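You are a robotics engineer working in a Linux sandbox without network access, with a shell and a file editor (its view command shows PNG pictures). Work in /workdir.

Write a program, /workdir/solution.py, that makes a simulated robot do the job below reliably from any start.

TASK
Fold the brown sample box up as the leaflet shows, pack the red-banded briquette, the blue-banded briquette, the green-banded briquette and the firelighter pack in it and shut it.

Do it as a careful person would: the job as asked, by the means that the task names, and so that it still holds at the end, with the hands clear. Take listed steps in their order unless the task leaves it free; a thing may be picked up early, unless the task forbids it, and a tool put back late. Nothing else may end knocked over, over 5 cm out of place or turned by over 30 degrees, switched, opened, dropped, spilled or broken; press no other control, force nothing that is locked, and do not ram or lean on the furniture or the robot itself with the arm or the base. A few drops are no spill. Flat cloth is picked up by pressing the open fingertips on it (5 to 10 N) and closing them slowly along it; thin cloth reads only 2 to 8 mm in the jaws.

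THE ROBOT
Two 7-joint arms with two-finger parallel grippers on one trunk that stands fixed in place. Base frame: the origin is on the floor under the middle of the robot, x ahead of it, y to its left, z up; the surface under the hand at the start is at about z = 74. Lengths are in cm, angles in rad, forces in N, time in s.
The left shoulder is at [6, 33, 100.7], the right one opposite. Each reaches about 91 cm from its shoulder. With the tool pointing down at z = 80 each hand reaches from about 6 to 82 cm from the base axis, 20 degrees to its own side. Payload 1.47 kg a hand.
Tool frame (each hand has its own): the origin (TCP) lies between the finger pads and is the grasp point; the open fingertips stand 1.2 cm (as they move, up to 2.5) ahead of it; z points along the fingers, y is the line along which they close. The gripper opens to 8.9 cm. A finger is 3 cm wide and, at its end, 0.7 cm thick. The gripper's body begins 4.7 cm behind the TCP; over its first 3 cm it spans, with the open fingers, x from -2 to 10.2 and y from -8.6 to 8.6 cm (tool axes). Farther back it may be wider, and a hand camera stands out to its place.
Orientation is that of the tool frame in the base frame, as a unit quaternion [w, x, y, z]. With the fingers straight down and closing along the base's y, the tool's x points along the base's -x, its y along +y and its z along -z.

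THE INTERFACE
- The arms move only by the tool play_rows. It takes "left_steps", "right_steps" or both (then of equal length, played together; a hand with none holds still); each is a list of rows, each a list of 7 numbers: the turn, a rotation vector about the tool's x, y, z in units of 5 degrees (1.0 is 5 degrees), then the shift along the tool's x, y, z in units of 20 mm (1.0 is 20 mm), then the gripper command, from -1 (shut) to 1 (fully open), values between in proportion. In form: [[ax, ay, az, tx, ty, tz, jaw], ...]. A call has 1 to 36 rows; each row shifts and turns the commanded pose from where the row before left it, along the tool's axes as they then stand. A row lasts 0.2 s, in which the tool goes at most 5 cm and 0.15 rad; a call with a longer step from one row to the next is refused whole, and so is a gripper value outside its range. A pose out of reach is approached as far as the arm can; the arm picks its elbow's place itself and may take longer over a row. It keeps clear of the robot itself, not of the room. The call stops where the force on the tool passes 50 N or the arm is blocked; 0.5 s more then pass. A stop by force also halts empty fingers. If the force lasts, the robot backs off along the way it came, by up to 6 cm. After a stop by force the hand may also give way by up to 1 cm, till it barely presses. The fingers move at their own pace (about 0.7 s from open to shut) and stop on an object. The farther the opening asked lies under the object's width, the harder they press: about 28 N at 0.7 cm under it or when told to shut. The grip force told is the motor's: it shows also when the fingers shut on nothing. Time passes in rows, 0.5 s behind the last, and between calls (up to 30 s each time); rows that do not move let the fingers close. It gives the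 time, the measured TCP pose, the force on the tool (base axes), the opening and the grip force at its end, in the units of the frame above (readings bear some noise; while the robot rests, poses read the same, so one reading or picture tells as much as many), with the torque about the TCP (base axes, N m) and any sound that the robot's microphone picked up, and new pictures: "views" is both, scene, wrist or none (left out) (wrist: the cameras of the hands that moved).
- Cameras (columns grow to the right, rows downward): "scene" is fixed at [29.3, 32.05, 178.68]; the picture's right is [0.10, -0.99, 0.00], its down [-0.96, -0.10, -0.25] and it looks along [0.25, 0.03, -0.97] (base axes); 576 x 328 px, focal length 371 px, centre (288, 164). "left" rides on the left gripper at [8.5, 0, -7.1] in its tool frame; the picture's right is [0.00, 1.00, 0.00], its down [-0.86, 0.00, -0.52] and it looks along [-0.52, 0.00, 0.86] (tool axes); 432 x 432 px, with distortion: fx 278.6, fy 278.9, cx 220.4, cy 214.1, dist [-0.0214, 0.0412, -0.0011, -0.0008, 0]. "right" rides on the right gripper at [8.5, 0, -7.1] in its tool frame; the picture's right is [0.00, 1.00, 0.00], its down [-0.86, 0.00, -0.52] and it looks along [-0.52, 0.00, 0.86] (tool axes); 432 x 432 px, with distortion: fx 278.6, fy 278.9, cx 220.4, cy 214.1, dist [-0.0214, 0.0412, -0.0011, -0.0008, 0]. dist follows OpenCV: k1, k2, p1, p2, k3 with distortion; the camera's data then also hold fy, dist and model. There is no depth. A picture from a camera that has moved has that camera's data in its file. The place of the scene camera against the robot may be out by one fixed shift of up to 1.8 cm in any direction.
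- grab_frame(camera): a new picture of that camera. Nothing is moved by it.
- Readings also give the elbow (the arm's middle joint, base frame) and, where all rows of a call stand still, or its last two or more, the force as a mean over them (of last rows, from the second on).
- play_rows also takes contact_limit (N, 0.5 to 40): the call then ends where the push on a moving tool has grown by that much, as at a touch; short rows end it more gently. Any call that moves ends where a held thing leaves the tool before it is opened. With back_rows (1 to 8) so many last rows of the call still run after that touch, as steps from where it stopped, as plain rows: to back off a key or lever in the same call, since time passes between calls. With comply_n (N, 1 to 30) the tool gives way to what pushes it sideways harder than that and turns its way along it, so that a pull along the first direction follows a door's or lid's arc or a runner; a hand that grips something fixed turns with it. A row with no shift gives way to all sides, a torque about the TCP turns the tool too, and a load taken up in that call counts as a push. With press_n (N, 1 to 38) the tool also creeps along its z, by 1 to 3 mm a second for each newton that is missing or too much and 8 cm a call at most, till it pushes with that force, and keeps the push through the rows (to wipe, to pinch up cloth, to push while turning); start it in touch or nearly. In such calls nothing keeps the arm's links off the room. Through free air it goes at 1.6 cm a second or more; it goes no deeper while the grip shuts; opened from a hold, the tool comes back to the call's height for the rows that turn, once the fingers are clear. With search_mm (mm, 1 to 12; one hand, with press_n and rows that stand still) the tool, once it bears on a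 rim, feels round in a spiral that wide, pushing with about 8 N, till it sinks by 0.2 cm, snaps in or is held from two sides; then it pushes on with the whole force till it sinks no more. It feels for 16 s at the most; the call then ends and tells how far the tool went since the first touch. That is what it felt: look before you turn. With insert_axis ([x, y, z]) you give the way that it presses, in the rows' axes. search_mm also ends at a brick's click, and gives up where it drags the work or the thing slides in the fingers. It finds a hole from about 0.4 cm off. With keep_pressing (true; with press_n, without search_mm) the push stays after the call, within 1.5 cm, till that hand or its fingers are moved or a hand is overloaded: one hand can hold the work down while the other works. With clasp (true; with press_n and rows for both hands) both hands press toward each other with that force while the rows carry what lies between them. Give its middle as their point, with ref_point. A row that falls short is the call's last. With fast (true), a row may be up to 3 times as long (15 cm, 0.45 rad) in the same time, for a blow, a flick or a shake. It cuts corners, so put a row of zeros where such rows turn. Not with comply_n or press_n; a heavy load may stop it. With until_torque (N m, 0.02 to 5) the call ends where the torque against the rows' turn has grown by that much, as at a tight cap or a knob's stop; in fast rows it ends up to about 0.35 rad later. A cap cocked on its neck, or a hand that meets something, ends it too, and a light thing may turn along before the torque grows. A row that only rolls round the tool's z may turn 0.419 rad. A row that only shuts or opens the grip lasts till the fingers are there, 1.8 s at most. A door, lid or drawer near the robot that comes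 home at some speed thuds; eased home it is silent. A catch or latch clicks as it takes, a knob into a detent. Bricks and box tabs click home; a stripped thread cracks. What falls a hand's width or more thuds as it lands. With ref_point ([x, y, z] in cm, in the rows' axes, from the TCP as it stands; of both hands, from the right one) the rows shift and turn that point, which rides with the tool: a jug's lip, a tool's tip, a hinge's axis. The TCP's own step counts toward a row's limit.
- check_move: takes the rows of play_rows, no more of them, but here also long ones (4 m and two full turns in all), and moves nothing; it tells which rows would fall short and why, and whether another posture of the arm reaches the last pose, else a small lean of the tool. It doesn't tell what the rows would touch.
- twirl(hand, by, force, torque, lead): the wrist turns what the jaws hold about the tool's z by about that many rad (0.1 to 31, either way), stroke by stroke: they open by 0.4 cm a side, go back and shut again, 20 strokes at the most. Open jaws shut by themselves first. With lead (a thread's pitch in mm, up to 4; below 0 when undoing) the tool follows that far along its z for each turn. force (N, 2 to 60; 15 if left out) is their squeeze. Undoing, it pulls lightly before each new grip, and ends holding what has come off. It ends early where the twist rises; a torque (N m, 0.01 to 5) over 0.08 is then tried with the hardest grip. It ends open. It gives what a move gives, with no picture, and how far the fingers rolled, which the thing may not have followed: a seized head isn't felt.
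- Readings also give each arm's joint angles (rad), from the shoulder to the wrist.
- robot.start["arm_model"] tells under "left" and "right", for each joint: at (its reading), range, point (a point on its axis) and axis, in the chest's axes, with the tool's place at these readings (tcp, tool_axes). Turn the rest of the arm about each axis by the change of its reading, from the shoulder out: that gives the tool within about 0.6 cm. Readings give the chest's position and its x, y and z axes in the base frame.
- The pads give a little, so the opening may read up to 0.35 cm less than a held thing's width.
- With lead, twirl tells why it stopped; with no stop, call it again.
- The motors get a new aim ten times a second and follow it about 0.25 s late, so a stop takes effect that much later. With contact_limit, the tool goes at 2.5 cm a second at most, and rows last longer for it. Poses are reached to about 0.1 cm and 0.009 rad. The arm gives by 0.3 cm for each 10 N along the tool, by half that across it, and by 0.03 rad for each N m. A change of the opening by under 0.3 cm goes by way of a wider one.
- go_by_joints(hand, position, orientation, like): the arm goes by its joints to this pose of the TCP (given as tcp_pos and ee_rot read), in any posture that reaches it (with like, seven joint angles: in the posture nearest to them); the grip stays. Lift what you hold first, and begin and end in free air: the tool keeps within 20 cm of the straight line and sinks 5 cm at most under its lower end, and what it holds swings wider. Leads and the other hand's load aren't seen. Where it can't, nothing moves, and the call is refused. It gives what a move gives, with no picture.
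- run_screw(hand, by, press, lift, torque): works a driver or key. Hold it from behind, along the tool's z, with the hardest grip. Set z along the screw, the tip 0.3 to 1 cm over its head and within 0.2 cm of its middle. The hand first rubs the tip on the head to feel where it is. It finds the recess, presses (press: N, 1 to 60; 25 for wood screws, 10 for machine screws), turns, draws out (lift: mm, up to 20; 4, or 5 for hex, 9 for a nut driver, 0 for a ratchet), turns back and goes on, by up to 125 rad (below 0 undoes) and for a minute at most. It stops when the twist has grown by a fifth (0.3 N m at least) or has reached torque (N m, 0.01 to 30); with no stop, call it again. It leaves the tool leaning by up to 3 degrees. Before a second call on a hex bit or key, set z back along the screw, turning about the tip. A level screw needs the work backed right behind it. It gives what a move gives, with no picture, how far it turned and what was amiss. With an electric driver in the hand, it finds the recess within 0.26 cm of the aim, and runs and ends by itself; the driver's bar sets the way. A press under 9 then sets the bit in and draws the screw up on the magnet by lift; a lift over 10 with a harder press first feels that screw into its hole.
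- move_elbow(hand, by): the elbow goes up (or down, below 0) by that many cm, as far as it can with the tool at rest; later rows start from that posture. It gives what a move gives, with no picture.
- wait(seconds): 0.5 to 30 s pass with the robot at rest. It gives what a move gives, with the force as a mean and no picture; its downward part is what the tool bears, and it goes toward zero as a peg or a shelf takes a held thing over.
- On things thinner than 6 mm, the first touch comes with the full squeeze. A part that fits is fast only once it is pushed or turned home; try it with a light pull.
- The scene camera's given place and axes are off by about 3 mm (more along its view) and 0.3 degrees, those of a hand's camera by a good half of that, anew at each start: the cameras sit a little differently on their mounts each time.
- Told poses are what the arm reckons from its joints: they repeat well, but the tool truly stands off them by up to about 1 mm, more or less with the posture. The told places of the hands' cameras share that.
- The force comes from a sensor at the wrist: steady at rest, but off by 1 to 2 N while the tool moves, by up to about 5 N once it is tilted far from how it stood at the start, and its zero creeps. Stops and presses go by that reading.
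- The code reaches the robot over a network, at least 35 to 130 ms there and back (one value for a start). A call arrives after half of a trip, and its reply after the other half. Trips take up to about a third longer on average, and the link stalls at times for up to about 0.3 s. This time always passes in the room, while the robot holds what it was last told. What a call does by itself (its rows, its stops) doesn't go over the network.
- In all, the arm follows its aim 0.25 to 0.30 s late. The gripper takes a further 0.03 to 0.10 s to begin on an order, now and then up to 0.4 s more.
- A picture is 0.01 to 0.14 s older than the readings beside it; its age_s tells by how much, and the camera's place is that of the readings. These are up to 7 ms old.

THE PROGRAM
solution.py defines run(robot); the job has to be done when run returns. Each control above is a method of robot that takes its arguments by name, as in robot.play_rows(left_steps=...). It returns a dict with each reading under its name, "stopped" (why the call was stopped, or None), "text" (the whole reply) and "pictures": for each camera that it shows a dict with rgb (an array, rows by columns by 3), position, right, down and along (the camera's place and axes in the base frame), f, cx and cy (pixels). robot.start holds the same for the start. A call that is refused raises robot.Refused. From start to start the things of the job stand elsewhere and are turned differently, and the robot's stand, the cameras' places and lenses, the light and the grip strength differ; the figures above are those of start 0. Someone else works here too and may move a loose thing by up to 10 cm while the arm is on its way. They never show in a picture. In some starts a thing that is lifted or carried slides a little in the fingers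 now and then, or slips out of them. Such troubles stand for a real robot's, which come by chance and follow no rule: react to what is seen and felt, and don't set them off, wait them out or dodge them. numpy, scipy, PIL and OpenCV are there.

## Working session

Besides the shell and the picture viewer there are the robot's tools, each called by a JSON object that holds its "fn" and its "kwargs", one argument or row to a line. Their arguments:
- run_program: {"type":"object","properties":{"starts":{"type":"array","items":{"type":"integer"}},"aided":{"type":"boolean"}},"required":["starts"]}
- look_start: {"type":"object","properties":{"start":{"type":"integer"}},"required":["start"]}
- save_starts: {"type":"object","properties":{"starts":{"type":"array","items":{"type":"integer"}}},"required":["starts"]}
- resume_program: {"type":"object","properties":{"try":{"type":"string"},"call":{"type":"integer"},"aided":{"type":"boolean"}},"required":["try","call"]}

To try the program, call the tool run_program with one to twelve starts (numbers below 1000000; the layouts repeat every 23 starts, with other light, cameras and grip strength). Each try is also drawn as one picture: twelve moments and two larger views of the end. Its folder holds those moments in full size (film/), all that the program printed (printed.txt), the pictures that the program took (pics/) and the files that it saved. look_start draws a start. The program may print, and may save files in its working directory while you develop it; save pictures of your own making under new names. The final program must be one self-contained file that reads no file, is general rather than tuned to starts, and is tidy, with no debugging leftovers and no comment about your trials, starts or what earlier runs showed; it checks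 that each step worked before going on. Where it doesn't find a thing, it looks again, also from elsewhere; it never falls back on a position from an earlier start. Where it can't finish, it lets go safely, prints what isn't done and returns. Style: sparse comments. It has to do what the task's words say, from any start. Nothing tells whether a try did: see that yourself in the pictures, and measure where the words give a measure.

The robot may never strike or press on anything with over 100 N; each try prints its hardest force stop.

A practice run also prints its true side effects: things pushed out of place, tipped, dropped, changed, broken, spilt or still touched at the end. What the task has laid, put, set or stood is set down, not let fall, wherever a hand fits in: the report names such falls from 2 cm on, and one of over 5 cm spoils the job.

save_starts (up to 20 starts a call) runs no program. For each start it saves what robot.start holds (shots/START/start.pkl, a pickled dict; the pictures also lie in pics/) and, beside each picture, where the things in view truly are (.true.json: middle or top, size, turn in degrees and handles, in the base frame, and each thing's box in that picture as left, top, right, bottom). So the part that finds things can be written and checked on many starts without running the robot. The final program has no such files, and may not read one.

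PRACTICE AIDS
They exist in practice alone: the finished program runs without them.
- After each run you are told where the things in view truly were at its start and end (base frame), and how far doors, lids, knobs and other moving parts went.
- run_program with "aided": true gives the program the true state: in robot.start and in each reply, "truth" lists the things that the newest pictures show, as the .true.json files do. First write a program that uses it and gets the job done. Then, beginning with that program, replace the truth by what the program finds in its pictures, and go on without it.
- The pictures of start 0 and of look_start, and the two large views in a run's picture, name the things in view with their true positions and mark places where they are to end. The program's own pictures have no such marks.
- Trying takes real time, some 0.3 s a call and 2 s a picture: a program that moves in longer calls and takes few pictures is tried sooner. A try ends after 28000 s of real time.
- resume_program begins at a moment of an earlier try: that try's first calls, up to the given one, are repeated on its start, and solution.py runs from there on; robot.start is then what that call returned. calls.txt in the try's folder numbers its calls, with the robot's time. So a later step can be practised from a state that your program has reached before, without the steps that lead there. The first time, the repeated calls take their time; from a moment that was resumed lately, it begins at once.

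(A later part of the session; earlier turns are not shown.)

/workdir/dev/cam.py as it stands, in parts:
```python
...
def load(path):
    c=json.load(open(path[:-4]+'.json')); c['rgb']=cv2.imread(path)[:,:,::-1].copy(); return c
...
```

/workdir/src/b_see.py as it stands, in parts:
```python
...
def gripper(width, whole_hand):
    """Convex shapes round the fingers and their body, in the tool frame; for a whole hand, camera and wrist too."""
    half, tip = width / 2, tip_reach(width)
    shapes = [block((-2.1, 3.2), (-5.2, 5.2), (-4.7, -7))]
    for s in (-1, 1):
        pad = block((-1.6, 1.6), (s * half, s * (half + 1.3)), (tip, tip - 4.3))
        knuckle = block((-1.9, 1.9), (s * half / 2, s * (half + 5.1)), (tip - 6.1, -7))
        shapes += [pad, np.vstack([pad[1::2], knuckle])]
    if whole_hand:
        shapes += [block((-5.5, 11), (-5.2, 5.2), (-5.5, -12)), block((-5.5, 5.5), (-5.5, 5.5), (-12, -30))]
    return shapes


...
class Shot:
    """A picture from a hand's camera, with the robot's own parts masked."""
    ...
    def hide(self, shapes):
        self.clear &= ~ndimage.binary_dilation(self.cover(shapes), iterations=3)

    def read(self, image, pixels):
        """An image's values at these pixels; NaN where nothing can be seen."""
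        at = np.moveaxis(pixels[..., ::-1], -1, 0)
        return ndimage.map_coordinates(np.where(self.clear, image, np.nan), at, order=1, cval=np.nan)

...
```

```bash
                *[(f"squaring the {SIDE[s]} back ear", partial(self.set_back_ear, s)) for s in (1, -1)],
                ("the back wall", partial(self.raise_back_wall, "wings")),
                *[(f"the {SIDE[s]} wing", partial(self.fold_wing, s)) for s in (1, -1)], ("the flap", self.fold_flap),
                ("raising the lid", partial(self.raise_back_wall, "pack")),
                *[(f"packing the {name}", partial(self.pack, name)) for name in ITEMS], ("shutting the lid", self.shut)]

    def attempt(self, step):
        """Does a step; after trouble, takes the hands away, looks at the box and begins that step again."""
        for tries in range(4):
            try:
                if tries:
                    self.withdraw()
                    self.look("left", 0, 4, [name for name in self.folds if name not in self.fast], height=27)
                return step()
            except (Trouble, self.arms.robot.Refused) as trouble:
                reason = str(trouble)
                print("Trouble:", reason)
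        raise Trouble(reason)


def run(robot):
    job = Job(robot)
    todo = job.steps()
    try:
        job.survey()
        while todo:
            job.attempt(todo[0][1])
            del todo[0]
    except (Trouble, robot.Refused) as trouble:
        print(f"Stopped: {trouble}. Not done: {', '.join(title for title, _ in todo)}.")
    if job.table:
        job.withdraw()
E
python3 - <<'E'
s=open('src/a_core.py').read()
s=s.replace('import re\n','import re\nfrom functools import partial\n',1)
s=s.replace('''TIP = np.array([0.0, 0.0, 2.45])
''','''TIP = np.array([0.0, 0.0, 2.45])
MIDDLE = np.array([0.0, 6.0, 0.0])
GRIP = 1.0
SIDE = {1: "right", -1: "left"}
''')
s=s.replace('''def unit(v):''','''def sided(s):
    """The hand on this side of the robot, and the other one."""
    return SIDE[s], SIDE[-s]


def unit(v):''')
open('src/a_core.py','w').write(s)
s=open('src/b_see.py').read()
s=s.replace("def sided(*outline)","def mirrored(*outline)").replace("sided(","mirrored(")
open('src/b_see.py','w').write(s)
E
cat > dev/dbg2.py <<'E'

import builtins, pickle, time, warnings
warnings.simplefilter('ignore')
_log=open('log.txt','w')
np.set_printoptions(precision=2, suppress=True, linewidth=200)
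def print(*a,**k): builtins.print(*a,**k,file=_log,flush=True)
SH={'right side':'RS','left side':'LS','right front ear':'RFE','left front ear':'LFE','right back ear':'RBE','left back ear':'LBE','front wall':'FW','wall top':'WT','inner wall':'IW','back wall':'BW','lid':'LID','lid flap':'FLAP','left lid wing':'LW','right lid wing':'RW'}
MY={**SH,'flap':'FLAP','left wing':'LW','right wing':'RW'}
TR={}; JOB=[None]; OLD={}
def clock(): return f"{JOB[0].arms.last['clock']:.0f}s"
def truebox():
    b=TR.get('brown sample box')
    if not b: return None
    A=[(0,0)];B=[b['centre'][:2]]
    return Place(*b['centre'][:2],b['yaw'])
def tr(tag='',all=False):
    a=JOB[0].arms; o=[]; b=TR.get('brown sample box')
    if b: o.append(f"box({b['centre'][0]},{b['centre'][1]},{b['yaw']:.0f}"+(f" tilt{b['tilt']}" if b['tilt'] else '')+')')
    for k,v in SH.items():
        t=TR.get('brown sample box '+k)
        if t and abs(t['now']-(0 if all else OLD.get(v,0)))>=2.5: o.append(f"{v}={t['now']:.0f}"); OLD[v]=t['now']
    for h in HANDS:
        f=a.force(h)
        if np.linalg.norm(f)>2: o.append(h[0]+'F'+str(np.round(f@JOB[0].box.R if JOB[0].box else f).astype(int)))
    print(clock(),tag,' '.join(o))
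_note=Arms.note
def note(self,reply):
    _note(self,reply)
    for t in reply.get('truth',[]):
        o=TR.get(t['name'])
        if o and t['name'] in ITEMS and JOB[0].carried!=t['name'] and np.linalg.norm(np.subtract(o['centre'],t['centre']))>1: print(clock(),'   MOVED',t['name'],o['centre'],t['centre'])
        TR[t['name']]=t
    m=re.findall(r'[^.\n]*(?:lick|hud|rack|sound|hear)[^.\n]*',reply['text'])
    if m or (reply['stopped'] and 'as much as was asked' not in reply['stopped']): print('   >>',(reply['stopped'] or '')[:110],m)
Arms.note=note
_play=Arms.play
def play(self,paths,*x,**o):
    s=_play(self,paths,*x,**o)
    f=sys._getframe(1)
    while f.f_code.co_name in ('move','shift','rest','ease','touch'): f=f.f_back
    if VERBOSE and f.f_code.co_name not in ('travel','release'): tr(f'    {f.f_code.co_name}:{f.f_lineno} '+'+'.join(h[0]+f' w{self.width(h):.1f}' for h in paths)+(' STOP' if s else ''))
    if s and 'short' in s:
        print('   SHORT',s,'|',self.last['text'][-200:].replace('\n',' | '))
        for h,p in paths.items():
            print('   ',h,self.pose(h)[0],np.degrees(self.last[h+'_joint angles']).round(),'goal',p[-1][0])
            try: print('   CHECK',self.robot.check_move(**{h+'_steps':self.rows(h,p[-1:])})['text'][:300])
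            except Exception as e: print(e)
    return s
import sys
Arms.play=play
_st=Arms.straighten
def st(self,hand,p,R):
    q=self.joints(hand); t=self.last['clock']; _st(self,hand,p,R); miss=np.linalg.norm(p-self.pose(hand)[0])
    if self.last['clock']-t>3.5 or miss>.5: print('   straighten',hand,np.degrees(q).round(),'->',np.degrees(self.joints(hand)).round(),f"{self.last['clock']-t:.1f}s miss {miss:.1f}")
Arms.straighten=st
_F=Fit.__init__; LASTFIT=[None]
def F(self,*a,**k):
    _F(self,*a,**k)
    if LASTFIT[0] is None or self.hits>LASTFIT[0].hits: LASTFIT[0]=self
Fit.__init__=F
def state(j): return dict(table=j.table and (*j.table.origin[:2],j.table.yaw),box=j.box and (*j.box.origin[:2],j.box.yaw),white=j.white is not None and j.white.tolist(),folds=j.folds,fast=sorted(j.fast),items={k:(*p.origin[:2],p.yaw) for k,p in j.items.items()},mounts={h:m.tolist() for h,m in j.mounts.items()},holding=j.holding,carried=j.carried,gap=j.arms.gap,pressed=j.arms.pressed,clicks=j.arms.heard.count('click'),clock=j.arms.last['clock'])
import json
def dump(o): return json.dumps(o,default=float)
_fit=Sight.fit; N=[0]
def fit(self,shot,creases=()):
    LASTFIT[0]=None; before=state(self); before=json.loads(dump(before)); t=time.time(); ok=_fit(self,shot,creases); f=LASTFIT[0]; tb=truebox(); N[0]+=1
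    e='' if tb is None else np.r_[tb.local(f.box.origin)[:2],wrap(f.box.yaw-tb.yaw)]
    fo=' '.join(f"{MY[k]}={v:.0f}"+(f"/{TR[q]['now']:.0f}" if (q:='brown sample box '+{v:k for k,v in SH.items()}[MY[k]]) in TR else '') for k,v in f.folds.items() if k not in self.fast)
    print(clock(),f'  fit#{N[0]}','OK' if ok else 'UNSURE',self.table.local(f.box.origin)[:2].round(1),round(f.box.yaw,1),'err',e,f.hits,round(f.share,2),fo,f'{time.time()-t:.1f}s' if time.time()-t>1.5 else '')
    ok2,jpg=cv2.imencode('.png',shot.rgb.astype(np.uint8))
    pickle.dump(dict(data={k:v for k,v in shot.data.items() if k!='rgb'},png=jpg,clear=np.packbits(shot.clear),mount=shot.mount,before=before,after=json.loads(dump(state(self))),creases=list(creases),truth=dict(TR)),open(f'fit{N[0]}.pkl','wb'))
    return ok
Sight.fit=fit
_ni=Sight.note_items
def ni(self,shot):
    s=_ni(self,shot)
    print(clock(),'  items',*[n[:3]+(str(np.r_[self.items[n].local(vec(*TR[n]['centre']))[:2],wrap(self.items[n].yaw-TR[n]['yaw'],180)].round(1)) if n in TR else '')+(f'@{self.box.local(self.items[n].origin)[:2].round(1)}' if self.in_box(n) else '') for n in ITEMS if n in s])
    return s
Sight.note_items=ni
def run(robot):
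    job=JOB[0]=Job(robot); todo=job.steps(); first=0
    for t in robot.start.get('truth',[]): TR[t['name']]=t
    try:
        if STATE:
            S=STATE; first=S['step']; job.table,job.box=Place(*S['table']),Place(*S['box']); job.white=vec(*S['white']); job.folds,job.fast=S['folds'],set(S['fast'])
            job.items={k:Place(*p) for k,p in S['items'].items()}; job.holding,job.carried=S['holding'],S['carried']; job.arms.gap,job.arms.pressed=S['gap'],S['pressed']; job.arms.heard='click '*S['clicks']
            for h in HANDS: job.mounts[h][:]=S['mounts'][h]
        else:
            job.survey(); print('table',job.table.origin[:2],job.table.yaw,'box',job.box.origin[:2],job.box.yaw)
        for k,(title,step) in list(enumerate(todo))[first:LAST+1]:
            open('states.txt','a').write(dump({**state(job),'step':k})+'\n')
            tr(f'=== {k} {title}',True)
            job.attempt(step)
            if k==1: print('mounts',*job.mounts.values(),'table',job.table.origin[:2],job.table.yaw)
        open('states.txt','a').write(dump({**state(job),'step':k+1})+'\n')
        tr('=== DONE',True)
    except (Trouble,robot.Refused) as t:
        tr(f'=== GAVE UP {t}',True)
    if LAST>=len(todo)-1: job.withdraw(); tr('end',True)
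E
cat > dev/build.sh <<'E'
#!/bin/bash
# build.sh LAST [VERBOSE [run-prefix step]]
cd /workdir; python3 - "$@" <<'P'
import sys,glob,json,re
a=sys.argv[1:]; s=''.join(open(f).read() for f in sorted(glob.glob('src/*.py'))); S=None
if len(a)>2:
    d=glob.glob(f'runs/{a[2]}*')[0]; S=[x for x in map(json.loads,open(d+'/states.txt')) if x['step']==int(a[3])][0]
    c=[l.rstrip() for l in open(d+'/calls.txt') if re.search(r'\b%.1f\b'%S['clock'],l)]; print(d,S['clock'],c)
open('solution.py','w').write(s+f"\nLAST={a[0]}; VERBOSE={a[1] if len(a)>1 else 0}; STATE={S!r}\n"+open('dev/dbg2.py').read())
P
python3 -m py_compile solution.py; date
E
cat > dev/final.sh <<'E'
#!/bin/bash
cd /workdir; cat src/*.py > solution.py; python3 -m py_compile solution.py; wc -l solution.py; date
E
chmod +x dev/*.sh; dev/build.sh 1 1; tail -3 runs/041_start0/calls.txt; python3 -m pyflakes solution.py 2>/dev/null | head
```

```text
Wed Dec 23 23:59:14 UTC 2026
261 530.7 s play_rows
262 530.8 s grab_frame
263 530.9 s grab_frame
```

```bash
cd /workdir && cat > dev/v5.py <<'E'
import pickle,json,sys,glob
for f in sorted(glob.glob('/workdir/src/*.py')): exec(open(f).read())
sys.path.insert(0,'/workdir/dev'); from cam import load
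ims=[]
for path,w in (('shots/3/pics/000_left.png',8.9),('runs/041_start0/pics/311_left.png',None),('runs/027_start0/pics/'+sorted(x.split('/')[-1] for x in glob.glob('runs/027_start0/pics/*right.png'))[0],1.0)):
    c=load(path); w=8.9 if w is None else w
    fr=np.array([c['right'],c['down'],c['along']]); T=np.array([[0,1,0],[-.857,0,-.515],[-.515,0,.857]]); R=fr.T@T; p=np.array(c['position'])-R@(8.5,0,-7.1)
    s=Shot(c,np.zeros(6)); s.hide([p+k@R.T for k in gripper(w,False)]); im=c['rgb'].copy(); e=s.clear^ndimage.binary_erosion(s.clear,border_value=1); im=np.clip(im*1.5,0,255).astype(np.uint8); im[e]=(255,0,255); ims.append(im)
cv2.imwrite('tmp/m.png',np.hstack(ims)[...,::-1])
E
python3 dev/v5.py
```

```text
(no output)
```

View /workdir/tmp/m.png

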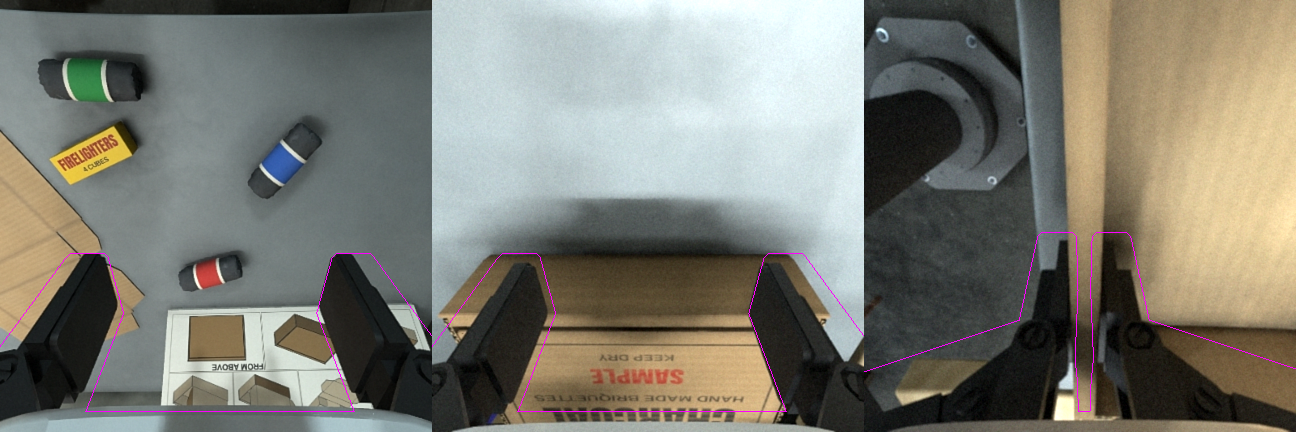

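```bash
cd /workdir && sed -i 's/shapes = \[block((-2.1, 3.2), (-5.2, 5.2), (-4.7, -7))\]/shapes = [block((-2.1, 3.5), (-5.2, 5.2), (-4.6, -7))]/' src/b_see.py && cat > dev/log.sh <<'E'
#!/bin/bash
# log.sh [n last runs]
cd /workdir; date; for d in $(ls -d runs/* | sort -t/ -k2 -n | tail -${1:-1}); do echo "## $d"; grep -E "${G:-.}" $d/log.txt | sed -E '/===/ s/ (RS|LS|LFE|RFE|FW|WT|IW|LBE|RBE)=(8[5-9]|9[0-5])\b//g' | cut -c1-${W:-200} | tail -${T:-300}; tail -2 $d/printed.txt 2>/dev/null | cut -c1-200; done
E
dev/build.sh 1 0
```

```text
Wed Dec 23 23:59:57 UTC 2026
```

{"fn": "run_program", "kwargs": {
  "starts": [10,3,0],
  "aided": true
}}

```text
start 10: the program ran to its end; ended at 1511 s after 958 calls; force stops 0; side effects: none; picture: runs/042_start10/film.png
truly, at the start (base frame, cm): brown sample box middle [56.3, 20.0, 74.1], turned 102.0 degrees; red-banded briquette middle [51.5, 64.4, 75.7], turned 103.0 degrees; brown sample box inside top [56.1, 20.0, 74.3], turned 102.0 degrees; blue-banded briquette middle [42.8, 47.6, 75.7], turned 103.0 degrees; green-banded briquette middle [52.4, 47.2, 75.7], turned -72.0 degrees; firelighter pack middle [62.8, 53.4, 75.3], turned 173.0 degrees; brown sample box left back ear middle [49.3, 5.7, 74.1], turned to 0.0 degrees (shut 90.0, open 0.0); brown sample box left lid wing middle [39.6, 4.6, 74.1], turned to 0.0 degrees (shut 90.0, open 0.0); brown sample box left side middle [58.9, 7.7, 74.1], turned to 0.0 degrees (shut 90.0, open 0.0); brown sample box back wall middle [46.6, 18.0, 74.1], turned to -0.0 degrees (shut 90.0, open 0.0); brown sample box lid middle [37.5, 16.0, 74.1], turned to -0.0 degrees (shut 90.0, open 0.0); brown sample box lid flap middle [28.8, 14.1, 74.1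], turned to -0.0 degrees (shut 90.0, open 0.0); folded green t-shirt middle [60.7, -17.0, 77.1], turned -89.0 degrees; brown sample box right back ear middle [44.0, 30.3, 74.1], turned to 0.0 degrees (shut 90.0, open 0.0); brown sample box left front ear middle [68.7, 9.8, 74.1], turned to -0.0 degrees (shut 90.0, open 0.0); folded green t-shirt middle [61.0, -16.6, 75.0], turned -91.0 degrees
truly, at the end (base frame, cm): brown sample box middle [49.6, 28.0, 74.1], turned 123.0 degrees; red-banded briquette middle [51.5, 64.4, 75.7], turned 103.0 degrees; brown sample box inside top [49.5, 27.9, 74.3], turned 123.0 degrees; blue-banded briquette middle [42.0, 56.8, 75.7], turned 0.0 degrees; green-banded briquette middle [62.0, 64.8, 75.7], turned 0.0 degrees; brown sample box back wall middle [41.3, 22.6, 74.1], turned to -0.0 degrees (shut 90.0, open 0.0); brown sample box left side middle [56.5, 17.3, 74.2], turned to 0.2 degrees (shut 90.0, open 0.0); folded green t-shirt middle [60.7, -17.0, 77.1], turned -89.0 degrees; brown sample box left back ear middle [48.2, 12.0, 74.2], turned to 0.1 degrees (shut 90.0, open 0.0); brown sample box left lid wing middle [39.5, 7.7, 74.2], turned to 0.2 degrees (shut 90.0, open 0.0); brown sample box front wall middle [58.0, 33.3, 74.2], turned to 0.0 degrees (shut 90.0, open 0.0); folded green t-shirt middle [61.0, -16.6, 75.0], turned -91.0 degrees; brown sample box lid middle [33.5, 17.5, 74.1], turned to 0.0 degrees (shut 90.0, open 0.0); brown sample box right side middle [42.8, 38.6, 74.2], turned to 0.2 degrees (shut 90.0, open 0.0); brown sample box right back ear middle [34.6, 33.2, 74.2], turned to 0.1 degrees (shut 90.0, open 0.0); brown sample box wall top middle [60.3, 34.8, 74.2], turned to -0.0 degrees (shut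 90.0, open 0.0)
truly, parts that move: brown sample box left back ear turns from 90 (shut) to 0 (open) degrees: 0 at the start, 0 to 0.2 on the way, 0.1 at the end; brown sample box left lid wing turns from 90 (shut) to 0 (open) degrees: 0 at the start, 0 to 0.3 on the way, 0.2 at the end; brown sample box left side turns from 90 (shut) to 0 (open) degrees: 0 at the start, 0 to 0.3 on the way, 0.2 at the end; brown sample box back wall turns from 90 (shut) to 0 (open) degrees: -0 at the start, -0 to -0 on the way, -0 at the end; brown sample box lid turns from 90 (shut) to 0 (open) degrees: -0 at the start, -0 to -0 on the way, 0 at the end; brown sample box lid flap turns from 90 (shut) to 0 (open) degrees: -0 at the start, -0 to -0 on the way, -0 at the end; brown sample box right back ear turns from 90 (shut) to 0 (open) degrees: 0 at the start, 0 to 0.2 on the way, 0.1 at the end; brown sample box left front ear turns from 90 (shut) to 0 (open) degrees: -0 at the start, -0 to -0 on the way, -0 at the end

start 3: the program ran to its end; ended at 1049 s after 795 calls; force stops 0; side effects: none; picture: runs/042_start3/film.png
truly, at the start (base frame, cm): brown sample box middle [57.8, 9.8, 74.1], turned -63.0 degrees; red-banded briquette middle [66.0, 44.3, 75.7], turned -70.0 degrees; brown sample box inside top [58.0, 9.9, 74.3], turned -63.0 degrees; blue-banded briquette middle [48.4, 53.2, 75.7], turned -37.0 degrees; green-banded briquette middle [39.6, 32.9, 75.7], turned 89.0 degrees; firelighter pack middle [47.4, 31.0, 75.3], turned 115.0 degrees; brown sample box wall top middle [46.6, 4.0, 74.1], turned to -0.0 degrees (shut 90.0, open 0.0); brown sample box front wall middle [49.0, 5.3, 74.1], turned to -0.0 degrees (shut 90.0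, open 0.0); brown sample box inner wall middle [44.1, 2.7, 74.1], turned to -0.0 degrees (shut 90.0, open 0.0); brown sample box left front ear middle [43.1, 16.4, 74.1], turned to -0.0 degrees (shut 90.0, open 0.0); brown sample box left side middle [52.0, 21.0, 74.1], turned to 0.0 degrees (shut 90.0, open 0.0); brown sample box right front ear middle [54.7, -6.0, 74.1], turned to -0.0 degrees (shut 90.0, open 0.0); brown sample box right side middle [63.6, -1.4, 74.1], turned to 0.0 degrees (shut 90.0, open 0.0); brown sample box back wall middle [66.6, 14.4, 74.1], turned to -0.0 degrees (shut 90.0, open 0.0); brown sample box left back ear middle [60.7, 25.5, 74.1], turned to 0.0 degrees (shut 90.0, open 0.0); brown sample box right back ear middle [72.3, 3.2, 74.1], turned to 0.0 degrees (shut 90.0, open 0.0)
truly, at the end (base frame, cm): brown sample box middle [38.1, 9.0, 74.1], turned -90.0 degrees; red-banded briquette middle [66.0, 44.3, 75.7], turned -70.0 degrees; brown sample box inside top [38.3, 9.0, 74.3], turned -90.0 degrees; blue-banded briquette middle [48.4, 53.2, 75.7], turned -37.0 degrees; green-banded briquette middle [39.6, 32.9, 75.7], turned 89.0 degrees; firelighter pack middle [47.4, 31.0, 75.3], turned 115.0 degrees; brown sample box right side middle [38.2, -3.6, 74.2], turned to 0.2 degrees (shut 90.0, open 0.0); folded green t-shirt middle [60.7, -27.0, 77.1], turned -89.0 degrees; brown sample box right back ear middle [48.1, -3.5, 74.2], turned to 0.2 degrees (shut 90.0, open 0.0); brown sample box right front ear middle [28.2, -3.7, 74.2], turned to -0.0 degrees (shut 90.0, open 0.0); folded green t-shirt middle [61.0, -26.6, 75.0], turned -91.0 degrees; brown sample box left side middle [38.0, 21.6, 74.2], turned to 0.2 degrees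 (shut 90.0, open 0.0); brown sample box left back ear middle [47.9, 21.7, 74.2], turned to 0.2 degrees (shut 90.0, open 0.0); brown sample box right lid wing middle [57.8, -2.4, 74.2], turned to 0.1 degrees (shut 90.0, open 0.0); brown sample box left front ear middle [28.1, 21.5, 74.2], turned to -0.0 degrees (shut 90.0, open 0.0); brown sample box left lid wing middle [57.6, 20.7, 74.2], turned to 0.1 degrees (shut 90.0, open 0.0)
truly, parts that move: brown sample box wall top turns from 90 (shut) to 0 (open) degrees: -0 at the start, -0 to -0 on the way, -0 at the end; brown sample box front wall turns from 90 (shut) to 0 (open) degrees: -0 at the start, -0.2 to -0 on the way, -0.2 at the end; brown sample box inner wall turns from 90 (shut) to 0 (open) degrees: -0 at the start, -0 to -0 on the way, 0 at the end; brown sample box left front ear turns from 90 (shut) to 0 (open) degrees: -0 at the start, -0 to -0 on the way, -0 at the end; brown sample box left side turns from 90 (shut) to 0 (open) degrees: 0 at the start, 0 to 0.3 on the way, 0.2 at the end; brown sample box right front ear turns from 90 (shut) to 0 (open) degrees: -0 at the start, -0 to -0 on the way, -0 at the end; brown sample box right side turns from 90 (shut) to 0 (open) degrees: 0 at the start, 0 to 0.3 on the way, 0.2 at the end; brown sample box back wall turns from 90 (shut) to 0 (open) degrees: -0 at the start, -0 to -0 on the way, -0 at the end

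start 0: the program ran to its end; ended at 322 s after 199 calls; force stops 0; side effects: none; picture: runs/042_start0/film.png
truly, at the start (base frame, cm): brown sample box middle [54.4, 17.7, 74.1], turned -95.0 degrees; red-banded briquette middle [46.5, 36.4, 75.7], turned -24.0 degrees; brown sample box inside top [54.5, 17.6, 74.3], turned -95.0 degrees; blue-banded briquette middle [53.5, 46.6, 75.7], turned -35.0 degrees; green-banded briquette middle [66.3, 36.1, 75.7], turned -9.0 degrees; firelighter pack middle [70.2, 46.2, 75.3], turned -40.0 degrees; brown sample box right front ear middle [43.3, 6.0, 74.1], turned to -0.0 degrees (shut 90.0, open 0.0); brown sample box right side middle [53.2, 5.1, 74.1], turned to 0.0 degrees (shut 90.0, open 0.0); brown sample box front wall middle [44.5, 18.5, 74.1], turned to -0.0 degrees (shut 90.0, open 0.0); brown sample box wall top middle [41.7, 18.8, 74.1], turned to -0.0 degrees (shut 90.0, open 0.0); brown sample box inner wall middle [39.0, 19.0, 74.1], turned to -0.0 degrees (shut 90.0, open 0.0); brown sample box right back ear middle [63.0, 4.2, 74.1], turned to 0.0 degrees (shut 90.0, open 0.0); brown sample box back wall middle [64.2, 16.8, 74.1], turned to -0.0 degrees (shut 90.0, open 0.0); brown sample box left front ear middle [45.5, 31.1, 74.1], turned to -0.0 degrees (shut 90.0, open 0.0); brown sample box right lid wing middle [72.8, 4.4, 74.1], turned to 0.0 degrees (shut 90.0, open 0.0); brown sample box left side middle [55.5, 30.2, 74.1], turned to 0.0 degrees (shut 90.0, open 0.0)
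truly, at the end (base frame, cm): brown sample box middle [43.2, 14.9, 74.1], turned -90.0 degrees; red-banded briquette middle [46.5, 36.4, 75.7], turned -24.0 degrees; brown sample box inside top [43.4, 14.9, 74.3], turned -90.0 degrees; blue-banded briquette middle [53.5, 46.6, 75.7], turned -35.0 degrees; green-banded briquette middle [66.3, 36.1, 75.7], turned -9.0 degrees; firelighter pack middle [70.2, 46.2, 75.3], turned -40.0 degrees; brown sample box right side middle [43.1, 2.3, 74.2], turned to 0.3 degrees (shut 90.0, open 0.0); folded green t-shirt middle [65.7, -21.9, 77.1], turned -89.0 degrees; brown sample box right back ear middle [52.9, 2.2, 74.2], turned to 0.2 degrees (shut 90.0, open 0.0); folded green t-shirt middle [66.0, -21.5, 75.0], turned -91.0 degrees; brown sample box right front ear middle [33.1, 2.4, 74.2], turned to 0.0 degrees (shut 90.0, open 0.0); brown sample box left side middle [43.3, 27.5, 74.2], turned to 0.3 degrees (shut 90.0, open 0.0); brown sample box left back ear middle [53.1, 27.4, 74.2], turned to 0.2 degrees (shut 90.0, open 0.0); brown sample box left front ear middle [33.3, 27.6, 74.2], turned to 0.0 degrees (shut 90.0, open 0.0); brown sample box right lid wing middle [62.6, 3.2, 74.2], turned to 0.1 degrees (shut 90.0, open 0.0); brown sample box left lid wing middle [62.8, 26.3, 74.2], turned to 0.1 degrees (shut 90.0, open 0.0)
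truly, parts that move: brown sample box right front ear turns from 90 (shut) to 0 (open) degrees: -0 at the start, -0 to -0 on the way, 0 at the end; brown sample box right side turns from 90 (shut) to 0 (open) degrees: 0 at the start, 0 to 0.3 on the way, 0.3 at the end; brown sample box front wall turns from 90 (shut) to 0 (open) degrees: -0 at the start, -0.2 to -0 on the way, -0.2 at the end; brown sample box wall top turns from 90 (shut) to 0 (open) degrees: -0 at the start, -0 to -0 on the way, -0 at the end; brown sample box inner wall turns from 90 (shut) to 0 (open) degrees: -0 at the start, -0 to -0 on the way, -0 at the end; brown sample box right back ear turns from 90 (shut) to 0 (open) degrees: 0 at the start, 0 to 0.3 on the way, 0.2 at the end; brown sample box back wall turns from 90 (shut) to 0 (open) degrees: -0 at the start, -0 to -0 on the way, -0 at the end; brown sample box left front ear turns from 90 (shut) to 0 (open) degrees: -0 at the start, -0 to -0 on the way, 0 at the end
```

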